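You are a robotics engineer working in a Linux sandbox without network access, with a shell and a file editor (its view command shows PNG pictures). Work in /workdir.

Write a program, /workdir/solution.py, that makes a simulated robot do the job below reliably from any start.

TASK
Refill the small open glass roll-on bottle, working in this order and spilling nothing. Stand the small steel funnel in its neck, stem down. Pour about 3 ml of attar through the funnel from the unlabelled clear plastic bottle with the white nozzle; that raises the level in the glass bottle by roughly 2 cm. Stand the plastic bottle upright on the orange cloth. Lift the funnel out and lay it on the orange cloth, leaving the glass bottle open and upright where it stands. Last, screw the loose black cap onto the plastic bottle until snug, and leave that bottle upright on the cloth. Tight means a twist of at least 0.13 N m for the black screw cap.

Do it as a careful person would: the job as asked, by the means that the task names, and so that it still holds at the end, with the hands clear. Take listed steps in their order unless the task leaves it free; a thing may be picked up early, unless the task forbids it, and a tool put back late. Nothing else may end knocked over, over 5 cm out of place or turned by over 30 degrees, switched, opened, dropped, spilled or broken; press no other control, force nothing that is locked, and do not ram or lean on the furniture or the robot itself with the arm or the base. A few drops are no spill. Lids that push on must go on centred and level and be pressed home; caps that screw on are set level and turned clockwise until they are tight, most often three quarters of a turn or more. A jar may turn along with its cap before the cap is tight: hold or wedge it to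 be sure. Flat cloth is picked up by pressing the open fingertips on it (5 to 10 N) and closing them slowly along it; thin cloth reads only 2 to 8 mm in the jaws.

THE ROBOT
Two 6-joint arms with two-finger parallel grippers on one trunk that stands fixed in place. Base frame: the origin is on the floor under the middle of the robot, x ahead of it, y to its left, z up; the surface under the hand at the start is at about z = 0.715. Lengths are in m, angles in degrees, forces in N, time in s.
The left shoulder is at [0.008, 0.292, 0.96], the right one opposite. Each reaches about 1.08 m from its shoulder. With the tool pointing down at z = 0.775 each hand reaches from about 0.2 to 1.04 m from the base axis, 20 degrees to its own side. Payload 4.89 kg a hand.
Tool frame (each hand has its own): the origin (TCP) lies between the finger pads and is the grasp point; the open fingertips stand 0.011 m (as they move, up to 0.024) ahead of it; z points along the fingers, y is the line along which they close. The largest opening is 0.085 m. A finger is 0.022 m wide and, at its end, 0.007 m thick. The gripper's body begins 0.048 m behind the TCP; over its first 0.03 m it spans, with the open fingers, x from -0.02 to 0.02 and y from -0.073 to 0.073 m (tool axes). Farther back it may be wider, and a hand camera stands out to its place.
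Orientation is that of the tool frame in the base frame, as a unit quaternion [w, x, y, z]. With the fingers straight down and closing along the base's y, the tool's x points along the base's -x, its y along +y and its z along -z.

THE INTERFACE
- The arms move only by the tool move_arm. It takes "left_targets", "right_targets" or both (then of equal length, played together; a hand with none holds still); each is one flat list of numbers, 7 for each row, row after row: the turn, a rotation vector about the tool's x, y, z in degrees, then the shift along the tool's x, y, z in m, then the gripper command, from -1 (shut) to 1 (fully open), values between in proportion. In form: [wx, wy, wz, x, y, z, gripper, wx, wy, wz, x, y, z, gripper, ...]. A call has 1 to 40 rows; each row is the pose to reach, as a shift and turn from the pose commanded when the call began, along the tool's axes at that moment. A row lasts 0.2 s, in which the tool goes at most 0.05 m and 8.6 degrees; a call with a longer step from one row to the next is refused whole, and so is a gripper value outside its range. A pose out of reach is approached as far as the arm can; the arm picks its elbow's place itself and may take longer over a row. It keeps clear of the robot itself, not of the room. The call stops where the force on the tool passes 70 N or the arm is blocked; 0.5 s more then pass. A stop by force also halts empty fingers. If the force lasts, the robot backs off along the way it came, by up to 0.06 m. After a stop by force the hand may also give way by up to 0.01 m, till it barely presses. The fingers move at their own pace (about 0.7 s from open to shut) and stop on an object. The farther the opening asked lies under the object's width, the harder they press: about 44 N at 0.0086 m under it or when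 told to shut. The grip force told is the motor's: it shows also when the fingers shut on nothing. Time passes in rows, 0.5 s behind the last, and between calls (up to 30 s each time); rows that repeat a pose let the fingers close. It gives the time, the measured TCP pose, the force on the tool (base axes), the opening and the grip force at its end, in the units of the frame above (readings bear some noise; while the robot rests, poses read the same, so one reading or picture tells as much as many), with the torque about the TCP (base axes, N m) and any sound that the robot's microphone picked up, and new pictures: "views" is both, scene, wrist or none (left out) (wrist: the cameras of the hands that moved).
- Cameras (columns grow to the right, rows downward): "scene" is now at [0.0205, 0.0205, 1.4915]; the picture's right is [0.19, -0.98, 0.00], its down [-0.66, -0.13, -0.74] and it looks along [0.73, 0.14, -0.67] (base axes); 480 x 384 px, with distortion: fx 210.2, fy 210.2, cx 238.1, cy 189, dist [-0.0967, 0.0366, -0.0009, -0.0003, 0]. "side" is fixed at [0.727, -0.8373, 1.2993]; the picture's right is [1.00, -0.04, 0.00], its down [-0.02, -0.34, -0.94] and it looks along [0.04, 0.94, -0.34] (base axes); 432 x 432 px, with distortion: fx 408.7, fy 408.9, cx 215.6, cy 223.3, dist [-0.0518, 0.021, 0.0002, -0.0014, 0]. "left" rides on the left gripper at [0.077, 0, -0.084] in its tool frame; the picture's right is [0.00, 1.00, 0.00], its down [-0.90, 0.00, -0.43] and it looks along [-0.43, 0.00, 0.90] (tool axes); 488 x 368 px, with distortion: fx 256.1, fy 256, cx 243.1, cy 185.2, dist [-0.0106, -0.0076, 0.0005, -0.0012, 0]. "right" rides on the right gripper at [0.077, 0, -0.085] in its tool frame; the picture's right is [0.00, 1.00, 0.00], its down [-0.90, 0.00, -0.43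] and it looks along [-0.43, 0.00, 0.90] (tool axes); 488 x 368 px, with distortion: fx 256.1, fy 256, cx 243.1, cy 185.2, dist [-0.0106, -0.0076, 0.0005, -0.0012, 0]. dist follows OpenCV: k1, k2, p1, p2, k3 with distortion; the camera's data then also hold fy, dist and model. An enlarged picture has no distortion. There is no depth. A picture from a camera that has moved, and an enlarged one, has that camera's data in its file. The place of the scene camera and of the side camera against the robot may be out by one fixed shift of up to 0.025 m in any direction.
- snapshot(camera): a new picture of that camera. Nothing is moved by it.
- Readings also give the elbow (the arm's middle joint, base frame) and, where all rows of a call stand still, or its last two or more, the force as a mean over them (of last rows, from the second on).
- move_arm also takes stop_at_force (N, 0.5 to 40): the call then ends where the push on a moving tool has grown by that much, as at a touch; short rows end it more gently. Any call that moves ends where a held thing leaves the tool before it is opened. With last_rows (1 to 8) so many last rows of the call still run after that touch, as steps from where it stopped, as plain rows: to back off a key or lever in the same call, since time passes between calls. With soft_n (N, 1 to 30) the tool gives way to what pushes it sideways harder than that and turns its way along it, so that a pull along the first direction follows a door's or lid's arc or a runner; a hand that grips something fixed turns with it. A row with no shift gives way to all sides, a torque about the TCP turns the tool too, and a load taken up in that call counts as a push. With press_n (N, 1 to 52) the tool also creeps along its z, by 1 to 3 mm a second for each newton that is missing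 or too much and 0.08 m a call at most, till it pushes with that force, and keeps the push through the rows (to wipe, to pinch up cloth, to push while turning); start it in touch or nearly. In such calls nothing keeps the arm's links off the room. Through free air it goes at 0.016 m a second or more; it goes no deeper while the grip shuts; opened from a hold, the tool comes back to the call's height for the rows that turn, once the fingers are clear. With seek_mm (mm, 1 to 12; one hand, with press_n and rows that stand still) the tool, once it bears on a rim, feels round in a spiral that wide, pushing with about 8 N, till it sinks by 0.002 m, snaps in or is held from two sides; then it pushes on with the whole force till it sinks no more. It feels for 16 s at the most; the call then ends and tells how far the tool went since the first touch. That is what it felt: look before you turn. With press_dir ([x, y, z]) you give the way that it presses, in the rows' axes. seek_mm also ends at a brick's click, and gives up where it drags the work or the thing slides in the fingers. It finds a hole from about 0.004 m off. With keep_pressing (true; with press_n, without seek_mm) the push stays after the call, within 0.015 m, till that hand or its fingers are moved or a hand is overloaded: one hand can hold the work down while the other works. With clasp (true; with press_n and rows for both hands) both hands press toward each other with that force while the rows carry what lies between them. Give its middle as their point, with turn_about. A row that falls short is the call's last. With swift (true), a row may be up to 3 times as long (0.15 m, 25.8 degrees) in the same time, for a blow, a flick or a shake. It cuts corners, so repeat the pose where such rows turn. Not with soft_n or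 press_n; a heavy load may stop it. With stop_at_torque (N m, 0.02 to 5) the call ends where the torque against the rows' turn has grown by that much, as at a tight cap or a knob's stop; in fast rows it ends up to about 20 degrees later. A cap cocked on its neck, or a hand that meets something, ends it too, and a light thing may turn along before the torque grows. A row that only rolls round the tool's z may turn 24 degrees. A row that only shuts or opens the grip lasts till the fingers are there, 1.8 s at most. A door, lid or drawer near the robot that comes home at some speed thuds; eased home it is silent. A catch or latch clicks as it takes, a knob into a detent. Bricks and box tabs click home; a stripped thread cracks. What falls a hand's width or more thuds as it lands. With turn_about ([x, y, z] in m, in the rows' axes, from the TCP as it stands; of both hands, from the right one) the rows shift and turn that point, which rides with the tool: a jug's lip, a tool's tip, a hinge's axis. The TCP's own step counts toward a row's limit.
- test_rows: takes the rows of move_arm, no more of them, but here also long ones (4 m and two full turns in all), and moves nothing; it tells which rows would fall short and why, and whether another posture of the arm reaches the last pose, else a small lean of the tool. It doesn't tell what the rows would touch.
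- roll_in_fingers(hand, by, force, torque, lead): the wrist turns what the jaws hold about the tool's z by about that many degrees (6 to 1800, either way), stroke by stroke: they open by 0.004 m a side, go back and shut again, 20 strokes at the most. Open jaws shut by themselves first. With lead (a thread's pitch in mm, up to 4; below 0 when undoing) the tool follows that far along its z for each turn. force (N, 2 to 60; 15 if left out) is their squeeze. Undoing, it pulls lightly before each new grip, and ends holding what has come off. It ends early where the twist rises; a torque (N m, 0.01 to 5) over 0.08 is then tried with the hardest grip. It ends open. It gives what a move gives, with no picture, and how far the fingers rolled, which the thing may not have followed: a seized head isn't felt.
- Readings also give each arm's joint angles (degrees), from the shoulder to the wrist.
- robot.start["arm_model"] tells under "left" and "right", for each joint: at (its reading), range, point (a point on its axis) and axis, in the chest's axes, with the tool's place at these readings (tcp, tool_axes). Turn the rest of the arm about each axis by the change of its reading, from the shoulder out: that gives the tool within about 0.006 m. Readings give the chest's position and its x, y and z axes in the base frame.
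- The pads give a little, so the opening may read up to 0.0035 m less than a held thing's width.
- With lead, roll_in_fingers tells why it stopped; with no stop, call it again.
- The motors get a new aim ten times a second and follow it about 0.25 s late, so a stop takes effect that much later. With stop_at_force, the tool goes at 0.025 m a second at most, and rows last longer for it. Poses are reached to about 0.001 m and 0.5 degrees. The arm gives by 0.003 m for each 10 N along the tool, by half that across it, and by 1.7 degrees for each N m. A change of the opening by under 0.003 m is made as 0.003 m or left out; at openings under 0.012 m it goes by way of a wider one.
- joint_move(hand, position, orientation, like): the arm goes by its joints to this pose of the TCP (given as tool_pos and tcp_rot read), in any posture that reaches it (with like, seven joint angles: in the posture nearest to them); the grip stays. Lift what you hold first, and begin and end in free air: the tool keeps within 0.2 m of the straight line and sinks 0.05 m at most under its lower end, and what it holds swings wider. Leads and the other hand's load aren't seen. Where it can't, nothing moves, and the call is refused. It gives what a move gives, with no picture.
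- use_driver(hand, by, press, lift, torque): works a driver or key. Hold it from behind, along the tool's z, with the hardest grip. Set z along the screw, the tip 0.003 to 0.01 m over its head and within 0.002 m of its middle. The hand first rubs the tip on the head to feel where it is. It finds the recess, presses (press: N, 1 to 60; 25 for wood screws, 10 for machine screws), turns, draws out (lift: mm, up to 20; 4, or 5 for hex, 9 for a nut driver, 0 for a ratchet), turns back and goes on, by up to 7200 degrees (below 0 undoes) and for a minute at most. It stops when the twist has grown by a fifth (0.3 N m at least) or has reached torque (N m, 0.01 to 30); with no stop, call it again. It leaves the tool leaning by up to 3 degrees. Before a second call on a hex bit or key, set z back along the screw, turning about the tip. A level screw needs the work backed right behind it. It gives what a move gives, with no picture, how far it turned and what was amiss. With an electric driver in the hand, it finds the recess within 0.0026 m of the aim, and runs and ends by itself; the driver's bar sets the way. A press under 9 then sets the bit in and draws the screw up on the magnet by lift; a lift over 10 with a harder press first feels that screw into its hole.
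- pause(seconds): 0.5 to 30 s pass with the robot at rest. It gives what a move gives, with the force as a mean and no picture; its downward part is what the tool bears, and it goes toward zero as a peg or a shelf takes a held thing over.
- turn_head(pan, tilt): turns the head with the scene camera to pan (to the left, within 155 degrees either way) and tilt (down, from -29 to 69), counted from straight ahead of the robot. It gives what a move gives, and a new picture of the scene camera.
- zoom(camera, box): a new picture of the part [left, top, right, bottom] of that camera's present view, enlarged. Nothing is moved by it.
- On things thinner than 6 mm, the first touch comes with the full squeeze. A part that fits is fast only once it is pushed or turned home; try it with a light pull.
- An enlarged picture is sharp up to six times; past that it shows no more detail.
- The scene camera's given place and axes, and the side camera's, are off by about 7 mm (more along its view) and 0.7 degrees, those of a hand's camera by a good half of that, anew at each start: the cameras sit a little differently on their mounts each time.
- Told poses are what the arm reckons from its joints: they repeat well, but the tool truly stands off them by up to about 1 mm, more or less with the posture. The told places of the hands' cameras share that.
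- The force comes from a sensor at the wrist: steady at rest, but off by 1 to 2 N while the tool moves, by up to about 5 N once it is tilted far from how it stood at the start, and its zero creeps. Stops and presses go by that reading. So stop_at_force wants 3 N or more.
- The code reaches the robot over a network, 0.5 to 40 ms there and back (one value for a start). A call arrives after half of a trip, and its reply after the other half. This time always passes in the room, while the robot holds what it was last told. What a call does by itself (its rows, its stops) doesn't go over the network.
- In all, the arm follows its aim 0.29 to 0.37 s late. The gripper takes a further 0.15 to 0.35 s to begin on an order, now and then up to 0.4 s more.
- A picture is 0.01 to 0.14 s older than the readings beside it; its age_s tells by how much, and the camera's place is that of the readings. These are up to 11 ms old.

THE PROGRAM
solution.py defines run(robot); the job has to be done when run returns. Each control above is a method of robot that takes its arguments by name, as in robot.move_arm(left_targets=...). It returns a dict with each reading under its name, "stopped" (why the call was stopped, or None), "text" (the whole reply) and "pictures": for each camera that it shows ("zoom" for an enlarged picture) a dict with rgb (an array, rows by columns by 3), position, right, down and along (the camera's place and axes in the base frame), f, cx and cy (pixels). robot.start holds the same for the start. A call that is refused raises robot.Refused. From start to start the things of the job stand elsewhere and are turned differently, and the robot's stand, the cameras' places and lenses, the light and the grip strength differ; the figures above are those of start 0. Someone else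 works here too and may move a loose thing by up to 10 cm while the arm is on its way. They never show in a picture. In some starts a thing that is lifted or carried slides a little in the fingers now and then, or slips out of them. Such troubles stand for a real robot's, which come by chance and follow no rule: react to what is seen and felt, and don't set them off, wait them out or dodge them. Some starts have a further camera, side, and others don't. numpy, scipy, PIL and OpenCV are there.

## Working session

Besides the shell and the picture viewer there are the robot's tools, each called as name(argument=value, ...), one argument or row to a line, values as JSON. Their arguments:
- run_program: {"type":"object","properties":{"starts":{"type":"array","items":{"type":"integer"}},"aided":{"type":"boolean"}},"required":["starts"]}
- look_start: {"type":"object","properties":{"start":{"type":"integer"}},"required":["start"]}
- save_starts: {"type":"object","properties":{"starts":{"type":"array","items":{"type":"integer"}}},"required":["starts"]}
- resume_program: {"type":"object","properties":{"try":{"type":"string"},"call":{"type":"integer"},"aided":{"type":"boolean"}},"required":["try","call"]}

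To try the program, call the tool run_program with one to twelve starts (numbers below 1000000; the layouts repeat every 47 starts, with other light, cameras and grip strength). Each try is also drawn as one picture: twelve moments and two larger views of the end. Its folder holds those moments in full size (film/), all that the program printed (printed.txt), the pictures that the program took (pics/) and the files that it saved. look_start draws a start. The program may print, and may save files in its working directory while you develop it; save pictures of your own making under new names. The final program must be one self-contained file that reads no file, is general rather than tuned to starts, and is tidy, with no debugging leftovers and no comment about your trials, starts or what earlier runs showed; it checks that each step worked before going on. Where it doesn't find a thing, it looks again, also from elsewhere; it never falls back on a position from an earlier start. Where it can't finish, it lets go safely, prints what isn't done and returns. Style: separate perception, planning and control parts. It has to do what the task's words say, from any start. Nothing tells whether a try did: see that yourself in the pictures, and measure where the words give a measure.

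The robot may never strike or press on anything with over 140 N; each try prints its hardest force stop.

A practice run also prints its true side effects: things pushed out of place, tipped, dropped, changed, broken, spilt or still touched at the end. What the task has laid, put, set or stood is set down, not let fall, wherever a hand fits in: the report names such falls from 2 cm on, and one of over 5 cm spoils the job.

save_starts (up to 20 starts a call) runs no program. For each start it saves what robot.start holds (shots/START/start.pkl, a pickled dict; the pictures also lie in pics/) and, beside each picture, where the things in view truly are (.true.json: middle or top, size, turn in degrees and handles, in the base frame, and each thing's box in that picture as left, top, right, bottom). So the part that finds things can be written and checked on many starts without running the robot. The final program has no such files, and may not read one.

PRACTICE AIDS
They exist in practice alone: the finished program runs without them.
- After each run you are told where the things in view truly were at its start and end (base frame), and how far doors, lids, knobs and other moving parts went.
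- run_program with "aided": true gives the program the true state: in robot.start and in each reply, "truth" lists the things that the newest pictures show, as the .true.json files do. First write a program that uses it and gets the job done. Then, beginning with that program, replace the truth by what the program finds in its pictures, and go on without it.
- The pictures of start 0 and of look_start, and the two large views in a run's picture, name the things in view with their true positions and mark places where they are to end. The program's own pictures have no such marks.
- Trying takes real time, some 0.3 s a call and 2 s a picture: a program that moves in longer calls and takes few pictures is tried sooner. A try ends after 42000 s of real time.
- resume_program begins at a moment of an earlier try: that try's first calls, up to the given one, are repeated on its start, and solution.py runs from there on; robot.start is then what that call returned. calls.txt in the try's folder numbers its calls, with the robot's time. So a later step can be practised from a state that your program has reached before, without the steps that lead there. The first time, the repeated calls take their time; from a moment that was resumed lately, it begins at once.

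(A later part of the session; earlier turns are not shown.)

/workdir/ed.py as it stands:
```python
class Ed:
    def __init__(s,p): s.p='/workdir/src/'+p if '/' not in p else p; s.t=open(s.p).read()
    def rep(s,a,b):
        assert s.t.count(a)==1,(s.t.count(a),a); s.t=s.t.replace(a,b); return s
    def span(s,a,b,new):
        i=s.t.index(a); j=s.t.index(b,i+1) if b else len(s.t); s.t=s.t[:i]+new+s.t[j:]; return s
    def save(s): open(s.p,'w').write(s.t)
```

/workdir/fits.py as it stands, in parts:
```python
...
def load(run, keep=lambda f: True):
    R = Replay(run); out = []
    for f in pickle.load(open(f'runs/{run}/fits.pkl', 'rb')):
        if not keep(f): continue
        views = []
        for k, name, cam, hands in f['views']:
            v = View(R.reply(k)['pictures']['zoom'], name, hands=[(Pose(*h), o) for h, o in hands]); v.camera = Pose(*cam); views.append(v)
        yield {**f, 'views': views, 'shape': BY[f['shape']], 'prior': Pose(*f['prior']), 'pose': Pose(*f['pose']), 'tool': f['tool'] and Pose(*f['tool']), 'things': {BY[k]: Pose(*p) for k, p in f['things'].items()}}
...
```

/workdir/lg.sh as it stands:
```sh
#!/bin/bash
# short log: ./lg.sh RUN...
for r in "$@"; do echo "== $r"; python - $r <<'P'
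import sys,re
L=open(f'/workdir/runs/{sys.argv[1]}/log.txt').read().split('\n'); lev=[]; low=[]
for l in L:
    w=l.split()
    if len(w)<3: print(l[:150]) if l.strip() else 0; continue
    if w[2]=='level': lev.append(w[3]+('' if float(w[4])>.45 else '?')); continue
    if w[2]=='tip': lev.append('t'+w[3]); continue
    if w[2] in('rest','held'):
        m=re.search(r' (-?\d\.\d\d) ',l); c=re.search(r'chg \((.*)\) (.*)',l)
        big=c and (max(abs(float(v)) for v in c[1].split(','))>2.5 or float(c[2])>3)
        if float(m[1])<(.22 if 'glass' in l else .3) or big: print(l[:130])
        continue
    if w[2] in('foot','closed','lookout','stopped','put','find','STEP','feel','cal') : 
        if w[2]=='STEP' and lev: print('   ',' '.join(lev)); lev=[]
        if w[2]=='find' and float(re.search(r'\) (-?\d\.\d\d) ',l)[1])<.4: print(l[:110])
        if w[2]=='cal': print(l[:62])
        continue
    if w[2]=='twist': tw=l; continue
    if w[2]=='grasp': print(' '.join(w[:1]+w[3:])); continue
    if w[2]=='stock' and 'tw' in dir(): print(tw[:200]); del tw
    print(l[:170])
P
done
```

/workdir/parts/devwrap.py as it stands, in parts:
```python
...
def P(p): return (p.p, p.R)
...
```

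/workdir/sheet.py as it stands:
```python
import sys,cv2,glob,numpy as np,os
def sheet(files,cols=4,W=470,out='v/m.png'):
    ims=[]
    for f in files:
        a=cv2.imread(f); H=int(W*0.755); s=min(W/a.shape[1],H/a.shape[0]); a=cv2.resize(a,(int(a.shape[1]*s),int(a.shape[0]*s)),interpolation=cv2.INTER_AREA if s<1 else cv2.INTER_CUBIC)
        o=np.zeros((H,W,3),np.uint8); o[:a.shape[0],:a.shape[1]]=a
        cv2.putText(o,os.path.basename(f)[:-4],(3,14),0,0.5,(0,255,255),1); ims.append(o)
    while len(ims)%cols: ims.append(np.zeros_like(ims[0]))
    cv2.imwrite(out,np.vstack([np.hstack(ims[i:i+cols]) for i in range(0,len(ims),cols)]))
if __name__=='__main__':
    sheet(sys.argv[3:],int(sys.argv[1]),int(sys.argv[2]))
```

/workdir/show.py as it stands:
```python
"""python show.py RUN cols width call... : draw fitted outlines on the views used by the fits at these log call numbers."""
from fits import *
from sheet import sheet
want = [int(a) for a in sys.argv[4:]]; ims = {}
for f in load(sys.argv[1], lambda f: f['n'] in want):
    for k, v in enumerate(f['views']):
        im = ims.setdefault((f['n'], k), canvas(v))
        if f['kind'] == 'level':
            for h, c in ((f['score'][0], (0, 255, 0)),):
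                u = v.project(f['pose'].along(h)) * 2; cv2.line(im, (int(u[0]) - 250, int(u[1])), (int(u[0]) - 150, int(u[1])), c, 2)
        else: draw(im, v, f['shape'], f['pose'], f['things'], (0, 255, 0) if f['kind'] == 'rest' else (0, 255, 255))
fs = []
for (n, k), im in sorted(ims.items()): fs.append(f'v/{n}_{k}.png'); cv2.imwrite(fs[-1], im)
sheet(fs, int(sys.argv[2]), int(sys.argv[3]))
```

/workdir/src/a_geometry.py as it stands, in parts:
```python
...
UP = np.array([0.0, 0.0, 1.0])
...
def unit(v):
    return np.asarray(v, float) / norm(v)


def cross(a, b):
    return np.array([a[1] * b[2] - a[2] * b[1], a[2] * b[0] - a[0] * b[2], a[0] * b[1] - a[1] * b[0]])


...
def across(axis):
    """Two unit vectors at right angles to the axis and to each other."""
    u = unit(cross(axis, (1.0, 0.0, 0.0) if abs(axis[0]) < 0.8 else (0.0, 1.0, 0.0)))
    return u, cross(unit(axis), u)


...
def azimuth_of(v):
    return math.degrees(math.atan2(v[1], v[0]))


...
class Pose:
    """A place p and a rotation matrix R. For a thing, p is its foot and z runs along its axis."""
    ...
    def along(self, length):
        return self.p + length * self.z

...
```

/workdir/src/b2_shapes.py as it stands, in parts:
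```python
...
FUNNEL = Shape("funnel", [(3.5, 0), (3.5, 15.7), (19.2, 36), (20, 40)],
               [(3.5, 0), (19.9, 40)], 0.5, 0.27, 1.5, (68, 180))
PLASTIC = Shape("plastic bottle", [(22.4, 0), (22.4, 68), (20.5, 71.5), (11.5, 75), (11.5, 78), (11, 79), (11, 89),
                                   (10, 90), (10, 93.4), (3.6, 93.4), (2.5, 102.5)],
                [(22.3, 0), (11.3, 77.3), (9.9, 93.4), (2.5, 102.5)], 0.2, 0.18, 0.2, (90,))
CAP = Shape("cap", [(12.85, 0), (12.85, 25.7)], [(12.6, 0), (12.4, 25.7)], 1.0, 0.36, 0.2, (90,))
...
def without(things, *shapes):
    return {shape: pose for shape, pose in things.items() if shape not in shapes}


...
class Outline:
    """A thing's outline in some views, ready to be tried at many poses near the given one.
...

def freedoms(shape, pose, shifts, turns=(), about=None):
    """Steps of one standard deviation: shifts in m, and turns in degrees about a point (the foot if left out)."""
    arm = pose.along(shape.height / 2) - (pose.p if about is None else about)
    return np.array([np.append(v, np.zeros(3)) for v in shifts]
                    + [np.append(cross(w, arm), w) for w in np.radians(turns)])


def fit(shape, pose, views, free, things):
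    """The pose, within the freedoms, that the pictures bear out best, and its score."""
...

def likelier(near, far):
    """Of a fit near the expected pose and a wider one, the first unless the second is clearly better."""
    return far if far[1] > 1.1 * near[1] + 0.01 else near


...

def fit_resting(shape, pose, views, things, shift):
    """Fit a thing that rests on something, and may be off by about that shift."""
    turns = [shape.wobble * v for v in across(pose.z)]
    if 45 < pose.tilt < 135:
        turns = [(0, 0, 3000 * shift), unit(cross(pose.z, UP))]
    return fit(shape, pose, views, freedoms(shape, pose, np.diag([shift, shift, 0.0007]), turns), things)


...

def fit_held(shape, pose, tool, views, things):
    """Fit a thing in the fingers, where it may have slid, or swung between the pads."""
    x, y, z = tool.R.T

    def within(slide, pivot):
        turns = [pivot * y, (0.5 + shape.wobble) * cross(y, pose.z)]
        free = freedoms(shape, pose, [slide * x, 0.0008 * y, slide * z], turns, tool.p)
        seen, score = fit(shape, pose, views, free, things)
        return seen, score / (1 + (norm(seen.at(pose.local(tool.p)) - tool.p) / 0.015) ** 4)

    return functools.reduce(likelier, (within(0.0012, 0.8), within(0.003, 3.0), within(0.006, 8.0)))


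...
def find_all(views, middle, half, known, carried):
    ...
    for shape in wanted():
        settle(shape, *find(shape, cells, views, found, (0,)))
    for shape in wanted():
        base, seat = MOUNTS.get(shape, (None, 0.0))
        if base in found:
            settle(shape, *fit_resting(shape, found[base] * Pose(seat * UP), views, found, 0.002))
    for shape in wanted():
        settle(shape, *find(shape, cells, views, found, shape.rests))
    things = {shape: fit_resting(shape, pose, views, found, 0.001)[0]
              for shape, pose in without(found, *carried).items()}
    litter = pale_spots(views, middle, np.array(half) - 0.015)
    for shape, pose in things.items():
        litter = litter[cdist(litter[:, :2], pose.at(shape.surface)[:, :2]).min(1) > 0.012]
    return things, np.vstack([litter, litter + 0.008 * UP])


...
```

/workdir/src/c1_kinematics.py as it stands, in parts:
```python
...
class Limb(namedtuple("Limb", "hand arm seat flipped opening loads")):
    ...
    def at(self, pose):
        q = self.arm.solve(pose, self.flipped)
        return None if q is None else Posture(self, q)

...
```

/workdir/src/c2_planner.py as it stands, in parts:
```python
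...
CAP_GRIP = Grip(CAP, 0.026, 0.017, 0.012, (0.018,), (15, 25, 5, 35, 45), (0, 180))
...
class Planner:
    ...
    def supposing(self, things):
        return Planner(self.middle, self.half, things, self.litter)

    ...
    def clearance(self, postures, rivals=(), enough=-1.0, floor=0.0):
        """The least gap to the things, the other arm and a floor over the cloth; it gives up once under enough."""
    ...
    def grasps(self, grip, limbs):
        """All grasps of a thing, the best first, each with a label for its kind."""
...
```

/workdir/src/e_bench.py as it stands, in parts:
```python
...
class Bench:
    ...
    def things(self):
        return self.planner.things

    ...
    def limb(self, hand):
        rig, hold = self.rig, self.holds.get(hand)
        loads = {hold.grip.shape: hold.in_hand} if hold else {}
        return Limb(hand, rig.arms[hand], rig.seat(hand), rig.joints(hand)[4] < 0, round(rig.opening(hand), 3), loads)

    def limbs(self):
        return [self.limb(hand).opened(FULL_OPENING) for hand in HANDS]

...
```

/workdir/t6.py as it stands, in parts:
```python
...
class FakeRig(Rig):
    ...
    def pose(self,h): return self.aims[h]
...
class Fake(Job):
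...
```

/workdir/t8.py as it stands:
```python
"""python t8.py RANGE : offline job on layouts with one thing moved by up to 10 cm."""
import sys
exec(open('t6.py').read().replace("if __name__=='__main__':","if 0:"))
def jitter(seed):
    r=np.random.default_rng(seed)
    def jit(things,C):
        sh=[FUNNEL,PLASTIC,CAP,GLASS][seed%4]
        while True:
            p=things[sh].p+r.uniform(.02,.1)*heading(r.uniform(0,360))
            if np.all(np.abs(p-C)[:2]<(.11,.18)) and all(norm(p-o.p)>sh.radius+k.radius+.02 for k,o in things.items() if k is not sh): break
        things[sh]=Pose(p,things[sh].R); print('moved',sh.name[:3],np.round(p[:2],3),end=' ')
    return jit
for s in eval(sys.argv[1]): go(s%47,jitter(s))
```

```bash
cd /workdir; ./lg.sh 026_start55 026_start21 026_start25 | cut -c1-150 | awk '!/held plastic bottle . 0\.2[4-9]/' | head -90
```

```text
== 026_start55
30 42s cal (835.4,-243.2,844.1) (1087.3,160.1,844.1) 1116 (-1.
30 42s stock caperr(-0.1,-0.3,-1.3) t0.0/0 plaerr(0.3,-0.9,-0.2) t0.1/0 glaerr(0.2,-1.0,-0.6) t0.0/0 funerr(0.4,-0.9,-0.9) t1.1/0 litter 10
30 funnel r az0 p46 r0 m32
57 plastic bottle lF az-45 p80 r180 m5
    9.8 t60 t78 9.6 t84 9.8 t90 9.8 t96 9.8 t102 9.8 t108 12.2? 12.4? t108 16.2 t108 20.4 t108 24.2 t108 26.8 t108 27.6 t111 30.2
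162 funnel l az-16 p35 r0 m22
185 cap r az-14 p25 r0 m0
190 392s  rest cap r 0.22 err(0.2,-0.8,-1.0) t0.1/0
192 393s  rest cap r 0.00 err(0.2,-0.8,-1.0) t0.1/0
192 393s TROUBLE the cap is not where it was
210 424s stock caperr(-0.2,0.0,-1.1) t0.1/0 plaerr(0.5,-0.4,-0.3) t0.1/0 glaerr(0.1,-0.6,-0.6) t0.1/0 funerr(0.5,-0.4,-1.0) t68.4/67 litter 12
210 424s RESTAND plastic bottle
210 424s RESTAND cap
210 424s TROUBLE the cap cannot be reached
225 477s stock caperr(-0.3,-0.2,-1.3) t0.2/0 plaerr(0.3,-0.8,-0.5) t0.1/0 glaerr(-0.5,-0.7,-0.0) t0.1/0 funerr(0.6,-0.5,-0.8) t69.3/67 litter 23
225 477s RESTAND plastic bottle
225 477s RESTAND cap
225 477s TROUBLE the cap cannot be reached
239 529s stock caperr(0.1,-0.2,-1.6) t0.3/0 plaerr(0.4,-0.5,-0.4) t0.0/0 glaerr(-0.1,-0.8,-0.5) t0.2/0 funerr(0.6,-0.6,-0.8) t69.1/67 litter 17
239 529s RESTAND plastic bottle
239 529s RESTAND cap
239 529s TROUBLE the cap cannot be reached
253 580s stock caperr(0.0,0.1,-1.4) t0.3/0 plaerr(0.5,-0.4,-0.4) t0.0/0 glaerr(0.3,-0.6,-0.7) t0.2/0 funerr(0.6,-0.4,-0.9) t68.9/67 litter 12
253 580s RESTAND plastic bottle
253 580s RESTAND cap
253 580s TROUBLE the cap cannot be reached
267 632s stock caperr(-0.4,-0.2,-1.1) t0.4/0 plaerr(0.2,-0.4,-0.2) t0.0/0 glaerr(-0.6,-0.5,0.1) t0.2/0 funerr(0.4,-0.4,-0.5) t69.3/67 litter 22
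267 632s RESTAND plastic bottle
267 632s RESTAND cap
267 632s TROUBLE the cap cannot be reached
281 683s stock caperr(-0.2,0.0,-1.2) t0.5/0 plaerr(0.3,-0.3,-0.2) t0.0/0 glaerr(-0.3,-0.6,-0.2) t0.2/0 funerr(0.5,-0.4,-0.5) t69.4/67 litter 20
281 683s RESTAND plastic bottle
281 683s RESTAND cap
281 683s TROUBLE the cap cannot be reached
295 734s stock caperr(-0.2,-0.0,-1.0) t0.5/0 plaerr(0.4,-0.2,-0.0) t0.0/0 glaerr(0.0,-0.7,-0.2) t0.2/0 funerr(0.3,-0.5,-0.6) t68.9/67 litter 11
295 734s RESTAND plastic bottle
295 734s RESTAND cap
295 734s TROUBLE the cap cannot be reached
== 026_start21
30 41s cal (838.2,-179.2,845.6) (1090.2,207.1,845.6) 1177 (-0.
30 41s  find glass bottle (0,) 0.38 err(-1.1,-0.4,0.8) t0.0/0
30 41s stock caperr(-1.6,-1.0,0.2) t0.1/0 plaerr(-1.0,-0.7,0.9) t0.2/0 glaerr(-1.1,-0.4,0.9) t0.0/0 funerr(-1.4,-0.1,0.8) t0.6/0 litter 10
31 funnel l az-30 p45 r0 m32
59 plastic bottle lF az-30 p80 r180 m13
151 285s SLID plain plastic bottle (2.6,-1.4,-0.7) tilt 0 open 0.0444
    9.4? 9.4? t60 t78 9.6 t84 8.8 t87 9.6 t90 9.6 t96 9.6 t102 9.6 t108 12.8? 12.8? t108 17.6 t108 21.8 t108 26.6 t108 28.4
159 funnel l az-74 p34 r180 m14
174 360s  held funnel l 0.61 err(0.8,-0.4,-0.3) t68.2/67 chg (-2.9,2.5,1.4) 1.9
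179 cap l az-59 p45 r0 m4
186 380s  rest cap l 0.08 err(-0.7,-0.5,-1.6) t0.3/0
186 380s TROUBLE the cap is not where it was
202 408s stock caperr(-0.1,-1.2,-1.1) t0.3/0 plaerr(0.2,-1.6,-0.4) t0.1/0 glaerr(-0.1,-0.5,-0.0) t0.1/0 funerr(0.4,-0.3,-0.6) t68.2/67 litter 11
202 cap l az-59 p45 r0 m6
209 425s  rest cap l 0.00 err(-0.4,-0.8,-0.9) t0.5/0
209 425s TROUBLE the cap is not where it was
225 453s stock caperr(-0.1,-1.0,-1.3) t0.5/0 plaerr(0.2,-1.2,-0.5) t0.1/0 glaerr(-0.1,-0.3,-0.2) t0.1/0 funerr(0.6,-0.2,-1.4) t67.6/67 litter 11
225 cap l az-59 p45 r0 m5
232 469s  rest cap l 0.14 err(-0.4,-0.7,-1.3) t0.7/0
232 469s TROUBLE the cap is not where it was
248 497s stock caperr(0.0,-1.4,-1.2) t0.7/0 plaerr(0.1,-1.5,-0.4) t0.1/0 glaerr(-0.2,-0.7,0.0) t0.1/0 funerr(0.5,-0.5,-1.2) t67.7/67 litter 12
248 cap l az-59 p45 r0 m5
255 514s  rest cap l 0.00 err(-0.2,-1.0,-0.8) t0.8/0
255 514s TROUBLE the cap is not where it was
271 541s stock caperr(-0.4,-1.2,-0.7) t0.8/0 plaerr(-0.1,-1.3,-0.1) t0.2/0 glaerr(-0.3,-0.6,0.3) t0.1/0 funerr(0.2,-0.4,-0.7) t67.6/67 litter 12
271 cap l az-59 p45 r0 m6
278 558s  rest cap l 0.00 err(-0.4,-0.8,-1.0) t0.9/0
278 558s TROUBLE the cap is not where it was
294 586s stock caperr(-0.3,-1.0,-1.0) t0.9/0 plaerr(-0.1,-1.1,-0.3) t0.2/0 glaerr(-0.3,-0.3,0.2) t0.1/0 funerr(0.5,-0.2,-1.3) t67.6/67 litter 12
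294 cap l az-59 p45 r0 m6
301 603s  rest cap l 0.00 err(-0.1,-1.0,-0.9) t1.0/0
301 603s TROUBLE the cap is not where it was
317 630s stock caperr(0.1,-1.2,-1.2) t0.9/0 plaerr(0.3,-1.4,-0.4) t0.2/0 glaerr(-0.1,-0.3,0.3) t0.1/0 funerr(0.7,-0.3,-1.2) t67.6/67 litter 12
317 cap l az-59 p45 r0 m5
324 647s  rest cap l 0.00 err(0.1,-1.1,-1.0) t1.0/0
324 647s TROUBLE the cap is not where it was
340 675s stock caperr(-0.0,-1.4,-0.9) t1.0/0 plaerr(0.1,-1.5,-0.2) t0.2/0 glaerr(-0.3,-0.6,0.7) t0.1/0 funerr(0.4,-0.5,-0.7) t67.5/67 litter 11
340 cap l az-59 p45 r0 m6
347 691s  rest cap l 0.00 err(-0.2,-1.1,-0.8) t1.1/0
347 691s TROUBLE the cap is not where it was
== 026_start25
30 42s cal (844.6,-241.7,845.0) (1096.3,161.1,845.0) 1174 (-2.
30 42s  find glass bottle (0,) 0.37 err(-0.9,-1.1,-0.2) t0.1/3
30 42s stock caperr(-0.8,-0.6,-0.3) t0.0/0 plaerr(-0.4,-1.1,0.6) t0.1/0 glaerr(-0.8,-1.1,-0.4) t0.1/3 funerr(-0.5,-1.0,0.5) t0.9/0 litter 8
30 funnel r az44 p45 r0 m31
81 128s TROUBLE the funnel's stem does not go into the neck
96 158s stock caperr(-0.4,-0.7,-0.4) t0.1/0 plaerr(-0.0,-1.2,0.6) t0.2/0 glaerr(-0.7,-1.3,0.1) t0.4/3 litter 25
110 190s  rest glass bottle l 0.19 err(0.6,-1.4,0.7) t0.5/3
112 plastic bottle lF az-29 p88 r180 m7
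    9.8 t60 t78 9.8 t84 9.8 t90 9.8 t96 9.8 t102 9.8 t108 12.6? 12.6? t108 17.8 t108 20.8 t111 26.6 t111 29.2
```

```bash
cd /workdir && ./lg.sh 026_start{3,6,9,13,16,19,32} | grep -vE " cal | 4.s stock|held plastic bottle . 0\.2[4-9]|^[0-9]+ (funnel|plastic bottle|cap) " | cut -c1-170
```

```text
== 026_start3
    9.8 t60 t78 10.0 t84 10.0 t90 10.0 t96 10.0 t102 10.0 t108 12.4? 12.4? t108 16.6 t108 20.6 t108 24.4 t108 26.6 t108 27.6 t111 30.2
302 557s   twist own 23 24 22 32 | holder 31 33 34 46
322 595s stock caperr(0.2,-0.8,-0.5) t0.3/0 plaerr(0.0,-1.0,0.4) t0.2/0 glaerr(0.2,-0.3,-0.1) t0.1/0 funerr(0.2,0.4,-0.5) t68.2/67 litter 9
== 026_start6
154 281s SLID plain plastic bottle (1.6,-2.6,0.6) tilt 0 open 0.0444
    10.6 t60 t78 10.0 t81 10.0 t87 10.0 t93 10.6 t96 10.6 t102 9.8 t105 11.6 t105 14.4? 14.2? t108 19.0 t108 24.0 t108 27.2 t108 29.4
335 640s TRUTH black screw cap [0.845, 0.13, 0.94] -> [0.849, 0.129, 0.939] 0
330 624s   twist own 14 14 13 15 15 17 20 23 23 25 26 27 24 | holder 18 17 17 19 23 21 20 22 24 25 23 28 31
351 664s stock caperr(-0.4,-0.1,0.5) t0.9/0 plaerr(-0.5,-0.0,1.6) t0.2/0 glaerr(-1.4,-0.5,2.0) t0.1/0 funerr(-1.7,0.1,1.2) t67.8/67 litter 12
== 026_start9
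    9.8 t60 t78 9.8 t84 9.6 t90 9.6 t96 9.8 t102 9.8 t108 13.2? 13.2? t108 19.0 t108 24.6 t108 28.2
158 314s  held funnel r 0.35 err(-0.5,-2.3,-3.9) t67.8/68 chg (-3.7,-0.2,2.4) 0.1
285 530s   twist own 21 24 | holder 21 23
306 570s stock caperr(-0.7,0.1,-0.8) t0.6/0 plaerr(-0.8,-0.1,0.8) t0.0/0 glaerr(-0.1,-0.6,0.0) t0.0/0 funerr(-1.0,-0.1,-0.1) t67.1/67 litter 24
== 026_start13
30 43s  find glass bottle (0,) 0.39 err(-1.6,-0.5,0.3) t0.0/0
    9.4 t60 t78 9.2 t84 9.8? 9.2? 9.8? 9.2? 9.2? t90 9.2? 9.8? 9.8 t93 9.8? 9.8? t99 9.8? 9.8? t105 10.4? 10.4? t108 13.0? 13.0? t108 17.8 t108 21.8 t108 25.2 t108 26.8 t
320 574s   twist own 23 23 24 21 30 | holder 22 23 19 21 27
341 615s stock caperr(-1.3,-0.2,-0.8) t0.4/0 plaerr(-1.2,-0.2,0.3) t0.1/0 glaerr(-1.1,-0.7,0.7) t0.0/0 funerr(-0.1,-1.5,-1.0) t67.7/67 litter 16
== 026_start16
    10.0 t60 t78 10.0 t84 10.0 t90 10.0 t96 10.0 t102 10.0 t108 12.8? 12.8? t108 18.4 t108 23.4 t108 26.8 t108 29.2
165 343s  held funnel l 0.44 err(1.4,1.2,-4.6) t67.5/68 chg (-3.3,-2.1,2.2) 0.6
313 603s   twist own 19 19 20 20 20 22 39 | holder 22 19 22 22 22 32 41
333 642s stock caperr(-0.1,0.5,-0.9) t0.7/0 plaerr(0.4,-0.3,0.1) t0.6/0 glaerr(-0.2,0.6,-0.2) t0.1/0 funerr(-0.1,1.2,-1.1) t67.6/67 litter 11
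== 026_start19
    9.8 t60 t78 9.8 t84 9.8 t90 9.8 t96 9.8 t102 9.8 t108 13.6 t108 18.4 t108 23.0 t108 27.6 t108 29.4
168 357s RESTAND plastic bottle
303 623s   twist own 2 3 1 2 3 3 2 4 2 2 7 9 10 12 12 17 19 19 19 20 21 20 22 24 24 26 | holder 3 5 3 9 2 4 5 4 6 13 16 16 15 16 21 23 23 26 25 23 24 26 30 25 32 31
323 662s stock caperr(0.1,0.0,-1.7) t0.2/0 plaerr(0.2,0.0,-0.2) t0.1/0 glaerr(0.1,0.3,-0.8) t0.0/0 funerr(-0.6,0.2,-1.2) t67.1/67 litter 1
== 026_start32
30 43s  find glass bottle (0,) 0.35 err(-0.7,-1.3,1.0) t0.0/0
124 234s SLID plain plastic bottle (2.4,0.6,-2.9) tilt 108 open 0.0432
129 243s  held plastic bottle l 0.40 err(-0.8,-0.1,1.6) t90.1/90 chg (1.7,-0.3,-5.0) 1.1
    9.6 t60 t78 9.4 t84 9.6 t90 9.6 t96 9.6 t102 9.6 t108 12.2? 12.2? t108 16.8 t108 21.8 t108 25.6 t108 27.6 t108 29.0
171 341s  held funnel r 0.35 err(0.1,-1.3,3.0) t68.4/65 chg (-1.9,2.4,-3.8) 1.0
339 633s   twist own 26 27 27 33 | holder 25 27 24 32
359 672s stock caperr(0.3,-0.8,0.3) t0.4/0 plaerr(0.4,-0.0,0.9) t0.2/0 glaerr(-0.7,-1.6,2.0) t0.1/1 funerr(0.1,-1.1,0.7) t68.2/67 litter 7
```

```bash
cd /workdir && grep -E "rest cap" runs/026_start21/log.txt | head -4; grep -E "rest cap" runs/026_start55/log.txt | head -3; sed -n '/grasp funnel/,/TROUBLE/p' runs/026_start25/log.txt | head -48 | tail -42 | cut -c1-110; python show.py 026_start21 4 380 182 184 186 && cp v/m.png v/a.png && python show.py 026_start55 4 380 188 190 192 && cp v/m.png v/b.png && python show.py 026_start25 4 380 48 52 && python -c "
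import cv2,numpy as np
L=[cv2.imread(f'v/{k}.png') for k in 'abm']; w=max(i.shape[1] for i in L)
cv2.imwrite('v/m.png',np.vstack([np.pad(i,((0,0),(0,w-i.shape[1]),(0,0))) for i in L]))"
```

```text
182 376s  rest cap l 0.59 err(-0.8,-0.4,-0.7) t0.2/0
184 378s  rest cap l 0.62 err(-0.5,-0.6,-0.8) t0.3/0
186 380s  rest cap l 0.08 err(-0.7,-0.5,-1.6) t0.3/0
205 422s  rest cap l 0.59 err(-0.4,-0.7,-1.1) t0.4/0
188 390s  rest cap r 0.41 err(-0.0,-0.5,-1.0) t0.1/0
190 392s  rest cap r 0.22 err(0.2,-0.8,-1.0) t0.1/0
192 393s  rest cap r 0.00 err(0.2,-0.8,-1.0) t0.1/0
42 89s lookout l az-59 p64 r0 m-10
45 97s  rest glass bottle lr 0.23 err(0.2,-1.0,0.7) t0.2/3
45 97s  held funnel lr 0.46 err(0.9,-1.5,-0.2) t0.2/0 chg (-0.3,-0.2,-0.0) 0.2
45 97s   foot (-0.3,-0.1,0.0)
48 99s  rest glass bottle lr 0.26 err(0.3,-1.2,0.5) t0.2/3
48 99s  held funnel lr 0.46 err(-0.3,-1.8,-0.1) t0.1/0 chg (0.3,-0.1,-0.9) 0.1
48 99s   foot (-0.1,0.0,0.0)
50 103s stopped stopped in row 10 (right hand): the force on the tool changed by as mu
50 103s  feel True (876.2,-58.6,957.0) [-2.2  1.   1.4]
52 103s  rest glass bottle lr 0.24 err(0.4,-1.1,0.6) t0.2/3
52 103s  held funnel lr 0.46 err(-0.2,-1.0,0.1) t0.2/0 chg (-0.2,-0.2,0.3) 0.1
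55 105s  rest glass bottle lr 0.25 err(0.3,-1.1,0.5) t0.2/3
55 105s  held funnel lr 0.46 err(-1.1,-1.0,0.0) t0.2/0 chg (0.2,0.3,0.0) 0.1
55 105s   foot (-0.3,0.0,0.0)
57 109s stopped stopped in row 11 (right hand): the force on the tool changed by as mu
57 109s  feel True (875.5,-59.1,956.8) [-2.1  1.2  0.1]
59 109s  rest glass bottle lr 0.24 err(0.3,-1.2,0.6) t0.3/3
59 109s  held funnel lr 0.46 err(-1.0,-1.3,-0.0) t0.5/1 chg (-0.4,-0.1,0.0) 0.1
62 111s  rest glass bottle lr 0.25 err(0.2,-1.1,0.5) t0.3/3
62 111s  held funnel lr 0.47 err(-0.8,-1.1,-0.1) t0.3/1 chg (0.3,-0.0,0.2) 0.3
62 111s   foot (-0.3,-0.0,0.0)
64 115s stopped stopped in row 10 (right hand): the force on the tool changed by as mu
64 115s  feel True (876.7,-58.9,957.0) [-2.3  1.2  0.6]
66 115s  rest glass bottle lr 0.24 err(0.2,-1.0,0.7) t0.3/3
66 115s  held funnel lr 0.46 err(-1.0,-0.9,0.1) t0.6/1 chg (-0.3,0.2,-0.1) 0.3
69 116s  rest glass bottle lr 0.25 err(0.1,-1.1,0.7) t0.4/3
69 116s  held funnel lr 0.46 err(-1.1,-1.1,-0.2) t0.5/1 chg (0.1,-0.2,0.0) 0.1
69 116s   foot (-0.3,-0.0,0.0)
71 121s stopped stopped in row 10 (right hand): the force on the tool changed by as mu
71 121s  feel True (875.5,-59.2,957.3) [-1.7  1.1  0.3]
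73 121s  rest glass bottle lr 0.25 err(0.3,-1.1,0.6) t0.4/3
73 121s  held funnel lr 0.45 err(-0.3,-1.3,-0.0) t0.3/0 chg (-0.1,0.0,0.5) 0.1
76 122s  rest glass bottle lr 0.25 err(0.1,-1.0,0.6) t0.4/3
76 122s  held funnel lr 0.46 err(-0.4,-0.7,-0.5) t0.2/0 chg (-0.4,0.1,-0.5) 0.1
76 122s   foot (-0.4,-0.0,0.0)
78 126s stopped stopped in row 9 (right hand): the force on the tool changed by as muc
78 126s  feel True (876.3,-58.7,957.1) [-2.3  1.4  0.8]
80 126s  rest glass bottle lr 0.25 err(0.4,-1.2,0.6) t0.4/3
80 126s  held funnel lr 0.46 err(-0.5,-0.9,-0.0) t0.3/0 chg (-0.0,-0.2,0.7) 0.1
81 128s TROUBLE the funnel's stem does not go into the neck
206 383s grasp funnel r az14 p46 r0 m28
209 392s  rest funnel r 0.57 err(0.1,-1.3,-1.4) t2.4/2
```

View /workdir/v/m.png

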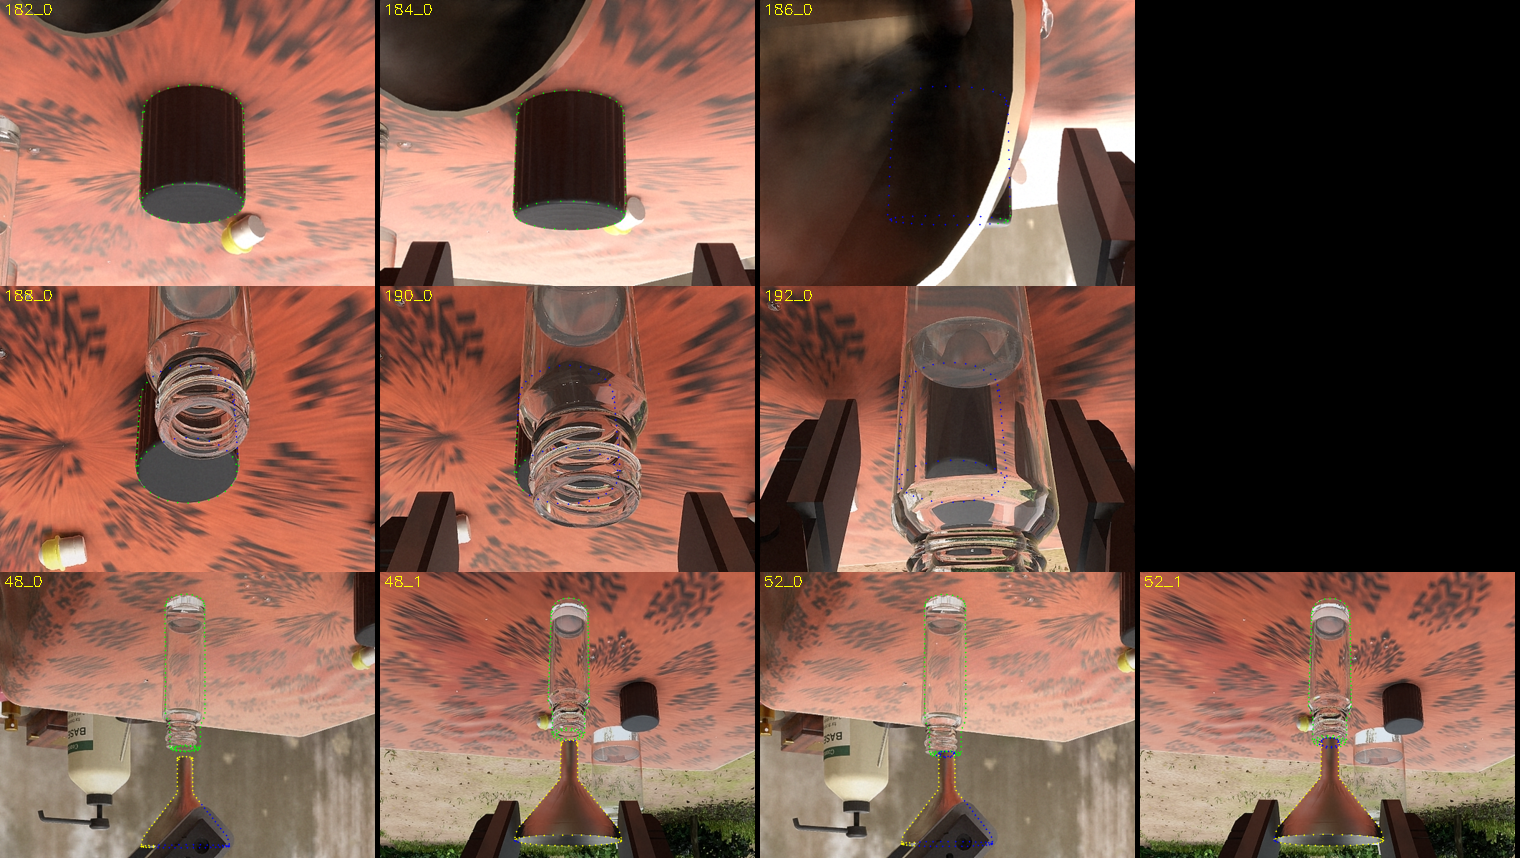

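```bash
cd /workdir && export OMP_NUM_THREADS=1 OPENBLAS_NUM_THREADS=1
cat > t7.py <<'E'
import sys, traceback
sys.argv=['x','[]']
exec(open('t8.py').read())
for s in (8,21,24,32):
    j=Fake(s); P=j.planner.supposing(without(j.things,PLASTIC,FUNNEL))
    print(s,{k.name:v.p.round(3) for k,v in P.things.items()})
    seen={}
    for kind,m in P.grasps(CAP_GRIP._replace(pitches=(5,15,25,35,45,55,65,75)),j.limbs()):
        seen.setdefault((kind[0][0],kind[1],kind[3],kind[4]),[]).append('%d:%d'%(azimuth_of(m.pose.z),1000*P.supposing(without(P.things,CAP)).clearance([m.limb.at(m.pose)])))
    for k in sorted(seen): print('  ',k,' '.join(seen[k]))
E
python t7.py 2>&1 | cut -c1-120; cat refit.py fits.py
```

```text
8 {'glass bottle': array([0.889, 0.022, 0.845]), 'cap': array([0.943, 0.006, 0.845])}
   ('l', False, 25, 0) -14:4
   ('r', False, 25, 0) -14:4
   ('r', False, 25, 180) -14:4
   ('r', False, 55, 180) 75:6 90:7
   ('r', False, 65, 180) 90:5
21 {'glass bottle': array([0.899, 0.022, 0.845]), 'cap': array([0.943, 0.056, 0.845])}
   ('l', False, 15, 0) 14:10
   ('l', False, 15, 180) 14:10
   ('l', False, 25, 0) -75:6
   ('l', False, 25, 180) -75:6
   ('l', False, 35, 0) -75:6 -90:12
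   ('l', False, 35, 180) -75:6 -90:12
   ('l', False, 45, 0) -59:7 -90:12 -75:6
   ('l', False, 45, 180) -59:7 -90:12 -75:6
   ('l', False, 55, 180) -90:12 -59:8 -75:6
   ('l', False, 65, 180) -90:13 -75:7
24 {'glass bottle': array([0.896, 0.046, 0.845]), 'cap': array([0.943, 0.056, 0.845])}
   ('l', False, 15, 0) 0:7 14:7
   ('l', False, 15, 180) 0:7 14:7
32 {'glass bottle': array([ 0.899, -0.039,  0.845]), 'cap': array([0.943, 0.006, 0.845])}
   ('l', False, 25, 0) -59:5
   ('l', False, 25, 180) -59:5
   ('l', False, 35, 0) -59:11 -75:14
   ('l', False, 35, 180) -59:11 -75:14
   ('l', False, 45, 0) -59:12 -75:12 -90:12
   ('l', False, 45, 180) -75:12 -59:12 -90:12
   ('l', False, 55, 180) -75:12 -59:12 -45:6 -90:12
   ('l', False, 65, 180) -75:13 -90:13
   ('l', True, 65, 180) -45:11
   ('r', False, 25, 0) 45:10 29:8 59:8
   ('r', False, 25, 180) 45:10 29:8 59:8
"""Redo recorded fits with the current code, chaining priors; errors against truth less the run's frame offset."""
from fits import *
for run in sys.argv[1:]:
    St=pickle.load(open(f'runs/{run}/states.pkl','rb')); n0=min(x for x in St if St[x]['planner'][2]); print(run)
    cur={BY[k]:Pose(p[0]) for k,p in St[n0]['planner'][2].items()}; hand={}
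    for f in load(run,lambda f:len(f['views'])<=2 and f['kind']!='level'):
        s=f['shape']; t=f['truth'].get(TRUE_NAMES[s]); 
        if not t: continue
        def e(p): return p.along(.046 if s is PLASTIC else s.height/2)-t['centre']
        if f['kind']=='rest':
            prior=cur[s] if s in cur and norm(cur[s].p-f['prior'].p)<.008 else (Pose(f['prior'].p) if f['prior'].tilt<10 else f['prior']); hand.pop(s,0)
            p,sc=refit_resting(s,prior,f['views'],f['things']); cur[s]=p
        else:
            prior=f['tool']*hand[s] if s in hand else (cur[s].raised(.025) if s in cur and norm(cur[s].raised(.025).p-f['prior'].p)<.01 else f['prior'])
            p,sc=fit_held(s,prior,f['tool'],f['views'],f['things']); hand[s]=f['tool'].inv()*p; cur.pop(s,0)
        print(' ',f['n'],f['kind'],s.name[:5],''.join(v.name[0] for v in f['views']),'%.2f'%sc,mm(e(p)),'t%.1f/%d'%(p.tilt,t['tilt']),'  was %.2f'%f['score'],mm(e(f['pose'])))
"""Recorded fits of a run, with their views."""
import pickle, sys, cv2, numpy as np
from replay import Replay
exec(''.join(open(f).read() for f in sorted(__import__('glob').glob('/workdir/src/*.py'))))
BY = {s.name: s for s in SHAPES}
TRUE_NAMES = {GLASS: 'roll-on bottle', FUNNEL: 'small steel funnel', PLASTIC: 'plain plastic bottle', CAP: 'black screw cap'}
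def load(run, keep=lambda f: True):
    R = Replay(run); out = []
    for f in pickle.load(open(f'runs/{run}/fits.pkl', 'rb')):
        if not keep(f): continue
        views = []
        for k, name, cam, hands in f['views']:
            v = View(R.reply(k)['pictures']['zoom'], name, hands=[(Pose(*h), o) for h, o in hands]); v.camera = Pose(*cam); views.append(v)
        yield {**f, 'views': views, 'shape': BY[f['shape']], 'prior': Pose(*f['prior']), 'pose': Pose(*f['pose']), 'tool': f['tool'] and Pose(*f['tool']), 'things': {BY[k]: Pose(*p) for k, p in f['things'].items()}}
def canvas(v): return cv2.resize(v.rgb[..., ::-1].astype(np.uint8), None, fx=2, fy=2, interpolation=cv2.INTER_CUBIC)
def draw(im, v, shape, pose, things, col):
    pts, _ = shape.outline(pose, v.camera.p)
    hid = out_of_sight(pts, v.camera.p, v.hands, without(things, shape))
    for u, h in zip(v.project(pts), hid): cv2.circle(im, (int(2 * u[0] + 1), int(2 * u[1] + 1)), 2, (255, 0, 0) if h else col, -1)
def mm(v): return '(' + ','.join('%.1f' % (1000 * x) for x in v) + ')'
```

```bash
cd /workdir && export OMP_NUM_THREADS=1 OPENBLAS_NUM_THREADS=1 && cat > t7.py <<'E'
import sys, traceback
sys.argv=['x','[]']
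exec(open('t8.py').read())
for s in (8,24,25):
    j=Fake(s); P=j.planner.supposing(without(j.things,PLASTIC,FUNNEL))
    print(s,{k.name:v.p.round(3) for k,v in P.things.items()})
    seen={}
    for kind,m in P.grasps(CAP_GRIP._replace(heights=(.025,),pitches=(5,15,25,35,45,55,65,75)),j.limbs()):
        if kind[4]==0 or kind[3]>45: seen.setdefault((kind[0][0],kind[1],kind[3],kind[4]),[]).append('%d:%d'%(azimuth_of(m.pose.z),1000*P.supposing(without(P.things,CAP)).clearance([m.limb.at(m.pose)])))
    for k in sorted(seen): print('  ',k,' '.join(seen[k]))
E
python t7.py 2>&1 | cut -c1-120
```

```text
8 {'glass bottle': array([0.889, 0.022, 0.845]), 'cap': array([0.943, 0.006, 0.845])}
   ('l', False, 25, 0) -14:7 -30:6 0:6
   ('r', False, 25, 0) 0:6 -14:7
   ('r', False, 55, 180) 75:7 90:7
   ('r', False, 65, 180) 75:9 90:7
24 {'glass bottle': array([0.896, 0.046, 0.845]), 'cap': array([0.943, 0.056, 0.845])}
   ('l', False, 15, 0) 0:12 14:13 -14:4
   ('l', False, 25, 0) 0:5 14:4
   ('r', False, 25, 0) 14:4
25 {'glass bottle': array([ 0.883, -0.057,  0.845]), 'cap': array([0.943, 0.006, 0.845])}
   ('l', False, 25, 0) -45:16 -59:25 -30:9 14:23 0:10
   ('l', False, 35, 0) -45:18 -59:29 -75:35 14:11 -30:9 29:9
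   ('l', False, 45, 0) -45:22 -59:33 -75:33 -30:10 -90:33 29:5
   ('l', False, 55, 180) -45:24 -75:33 -59:33 -90:33
   ('l', False, 65, 180) -75:34 -90:34
   ('l', True, 65, 180) -30:15 -45:27
   ('r', False, 25, 0) 29:18 14:23 45:15 59:16 0:10
   ('r', False, 35, 0) 14:11 29:9 75:13 59:7 45:4 -30:9
   ('r', False, 45, 0) 29:5 -30:10
   ('r', False, 55, 180) -30:11
```

```bash
cd /workdir && export OMP_NUM_THREADS=1 OPENBLAS_NUM_THREADS=1 && python - <<'E'
from ed import Ed
Ed('b2_shapes.py').span('def fit_resting','def fit_held','''def fit_resting(shape, pose, views, things, shift, lean=0.0):
    """Fit a thing that rests on something, and may be off by about that shift and lean."""
    turns = [max(shape.wobble, lean) * v for v in across(pose.z)]
    if 45 < pose.tilt < 135:
        turns = [(0, 0, 3000 * shift), unit(cross(pose.z, UP))]
    free = freedoms(shape, pose, np.diag([shift, shift, 0.0007]), turns, pose.along(shape.height / 2))
    return fit(shape, pose, views, free, things)


def refit_resting(shape, pose, views, things):
    doubts = (0.0012, 0.0), (0.0012, 2.0), (0.005, 0.0)
    return functools.reduce(likelier, (fit_resting(shape, pose, views, things, *doubt) for doubt in doubts))


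''').rep('''def freedoms(shape, pose, shifts, turns=(), about=None):
    """Steps of one standard deviation: shifts in m, and turns in degrees about a point (the foot if left out)."""
    arm = pose.along(shape.height / 2) - (pose.p if about is None else about)
''','''def freedoms(shape, pose, shifts, turns, about):
    """Steps of one standard deviation: shifts in m, and turns in degrees about a point."""
    arm = pose.along(shape.height / 2) - about
''').rep('''def likelier(''','''def in_sight(shape, pose, views, things):
    """Whether enough of a thing at this pose would show to fit it."""
    outline = Outline(shape, pose, views, 0.0006, things)
    return outline.shown > 0.45 * max(outline.whole, 1.0)


def likelier(''').rep('''    things = {shape: fit_resting(shape, pose, views, found, 0.001)[0]
              for shape, pose in without(found, *carried).items()}''','''    things = {shape: refit_resting(shape, pose, views, found)[0] for shape, pose in without(found, *carried).items()}''').save()
E
cat > t9.py <<'E'
"""near vs leaning hypothesis on recorded resting fits, and visible shares"""
from fits import *
for run in sys.argv[1:]:
    out=[]; shares=[]
    for f in load(run,lambda f:f['kind']!='level' and len(f['views'])<=2):
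        s=f['shape']; o=Outline(s,f['prior'],f['views'],.0006,f['things']); sh=o.shown/max(o.whole,1)
        if sh<.62: shares.append('%s%s %.2f/%.2f'%(f['kind'][0],s.name[:3],sh,f['score']))
        if f['kind']!='rest' or s is FUNNEL or sh<.45: continue
        pr=Pose(f['prior'].along(s.height/2)-s.height/2*UP)
        a,b=(fit_resting(s,pr,f['views'],f['things'],.0012,l) for l in (0,2))
        out.append('%s%d %d>%d t%.1f%s'%(s.name[0],len(f['views']),100*a[1],100*b[1],b[0].tilt,'*'*(likelier(a,b) is b)))
    print(run,' | '.join(x for x in out if x[0]=='g' or '*' in x)[:420]); print('    shares',' '.join(shares)[:300])
E
(python t9.py 026_start{25,32,55,3,6} > t6a.txt & python t9.py 025_start{11,5,65,73} 026_start{21,13} > t6b.txt; wait); cat t6a.txt t6b.txt
```

```text
026_start25 g2 22>28 t2.7* | g2 25>30 t2.6* | g2 24>29 t2.9* | g2 24>29 t2.7* | g2 23>28 t2.6* | g2 24>30 t2.7* | g2 23>28 t2.8* | g2 24>29 t2.8* | g2 24>28 t2.6* | g2 24>29 t2.8* | g2 24>28 t2.6* | g2 21>27 t2.6* | g2 24>29 t2.6* | g2 22>27 t2.9* | g1 18>24 t2.9* | g1 28>37 t2.6*
    shares 
026_start32 g2 24>24 t0.5 | g2 26>26 t0.7 | g2 26>26 t0.5 | g1 24>24 t0.3 | g1 28>28 t1.3
    shares 
026_start55 g2 29>29 t0.5 | g2 30>30 t0.3 | g2 28>28 t0.5 | g1 28>28 t1.0 | g1 23>23 t1.5
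    shares rcap 0.50/0.41 rcap 0.16/0.22 rcap 0.00/0.00
026_start3 g2 31>31 t0.2 | g2 30>30 t0.5 | g2 27>27 t0.2 | g1 26>26 t0.3 | g1 27>27 t0.5
    shares 
026_start6 g2 30>30 t0.3 | g2 33>33 t0.4 | g2 30>30 t0.5 | g1 27>27 t0.5 | g1 26>26 t0.1
    shares 
025_start11 g2 34>34 t0.3 | g2 36>36 t0.4 | g2 33>34 t0.3 | g1 32>31 t0.5 | p1 34>43 t2.3* | p1 35>40 t2.0* | g1 30>31 t1.5
    shares 
025_start5 g2 27>27 t0.4 | g2 27>27 t0.1 | g2 28>28 t0.2 | g1 27>27 t0.3 | g1 29>29 t1.7
    shares 
025_start65 g2 27>27 t0.2 | g2 29>29 t0.3 | g2 28>28 t0.2 | g2 32>32 t0.3 | g2 29>28 t0.2 | g1 26>26 t0.0 | g1 28>28 t0.6
    shares 
025_start73 g2 36>36 t0.2 | g2 36>36 t0.1 | g2 31>31 t0.3 | g1 29>29 t0.4 | g1 28>27 t0.4
    shares 
026_start21 g2 32>32 t0.3 | g2 33>33 t0.3 | g2 31>31 t0.2 | g1 30>30 t0.6 | g1 28>28 t0.5
    shares rcap 0.08/0.08 rcap 0.00/0.00 rcap 0.08/0.14 rcap 0.00/0.00 rcap 0.03/0.00 rcap 0.00/0.00 rcap 0.00/0.00 rcap 0.00/0.00
026_start13 g2 27>27 t0.4 | g2 30>30 t0.2 | g2 28>28 t0.2 | g1 22>22 t0.2 | g1 26>26 t0.1
    shares rcap 0.50/0.41
```

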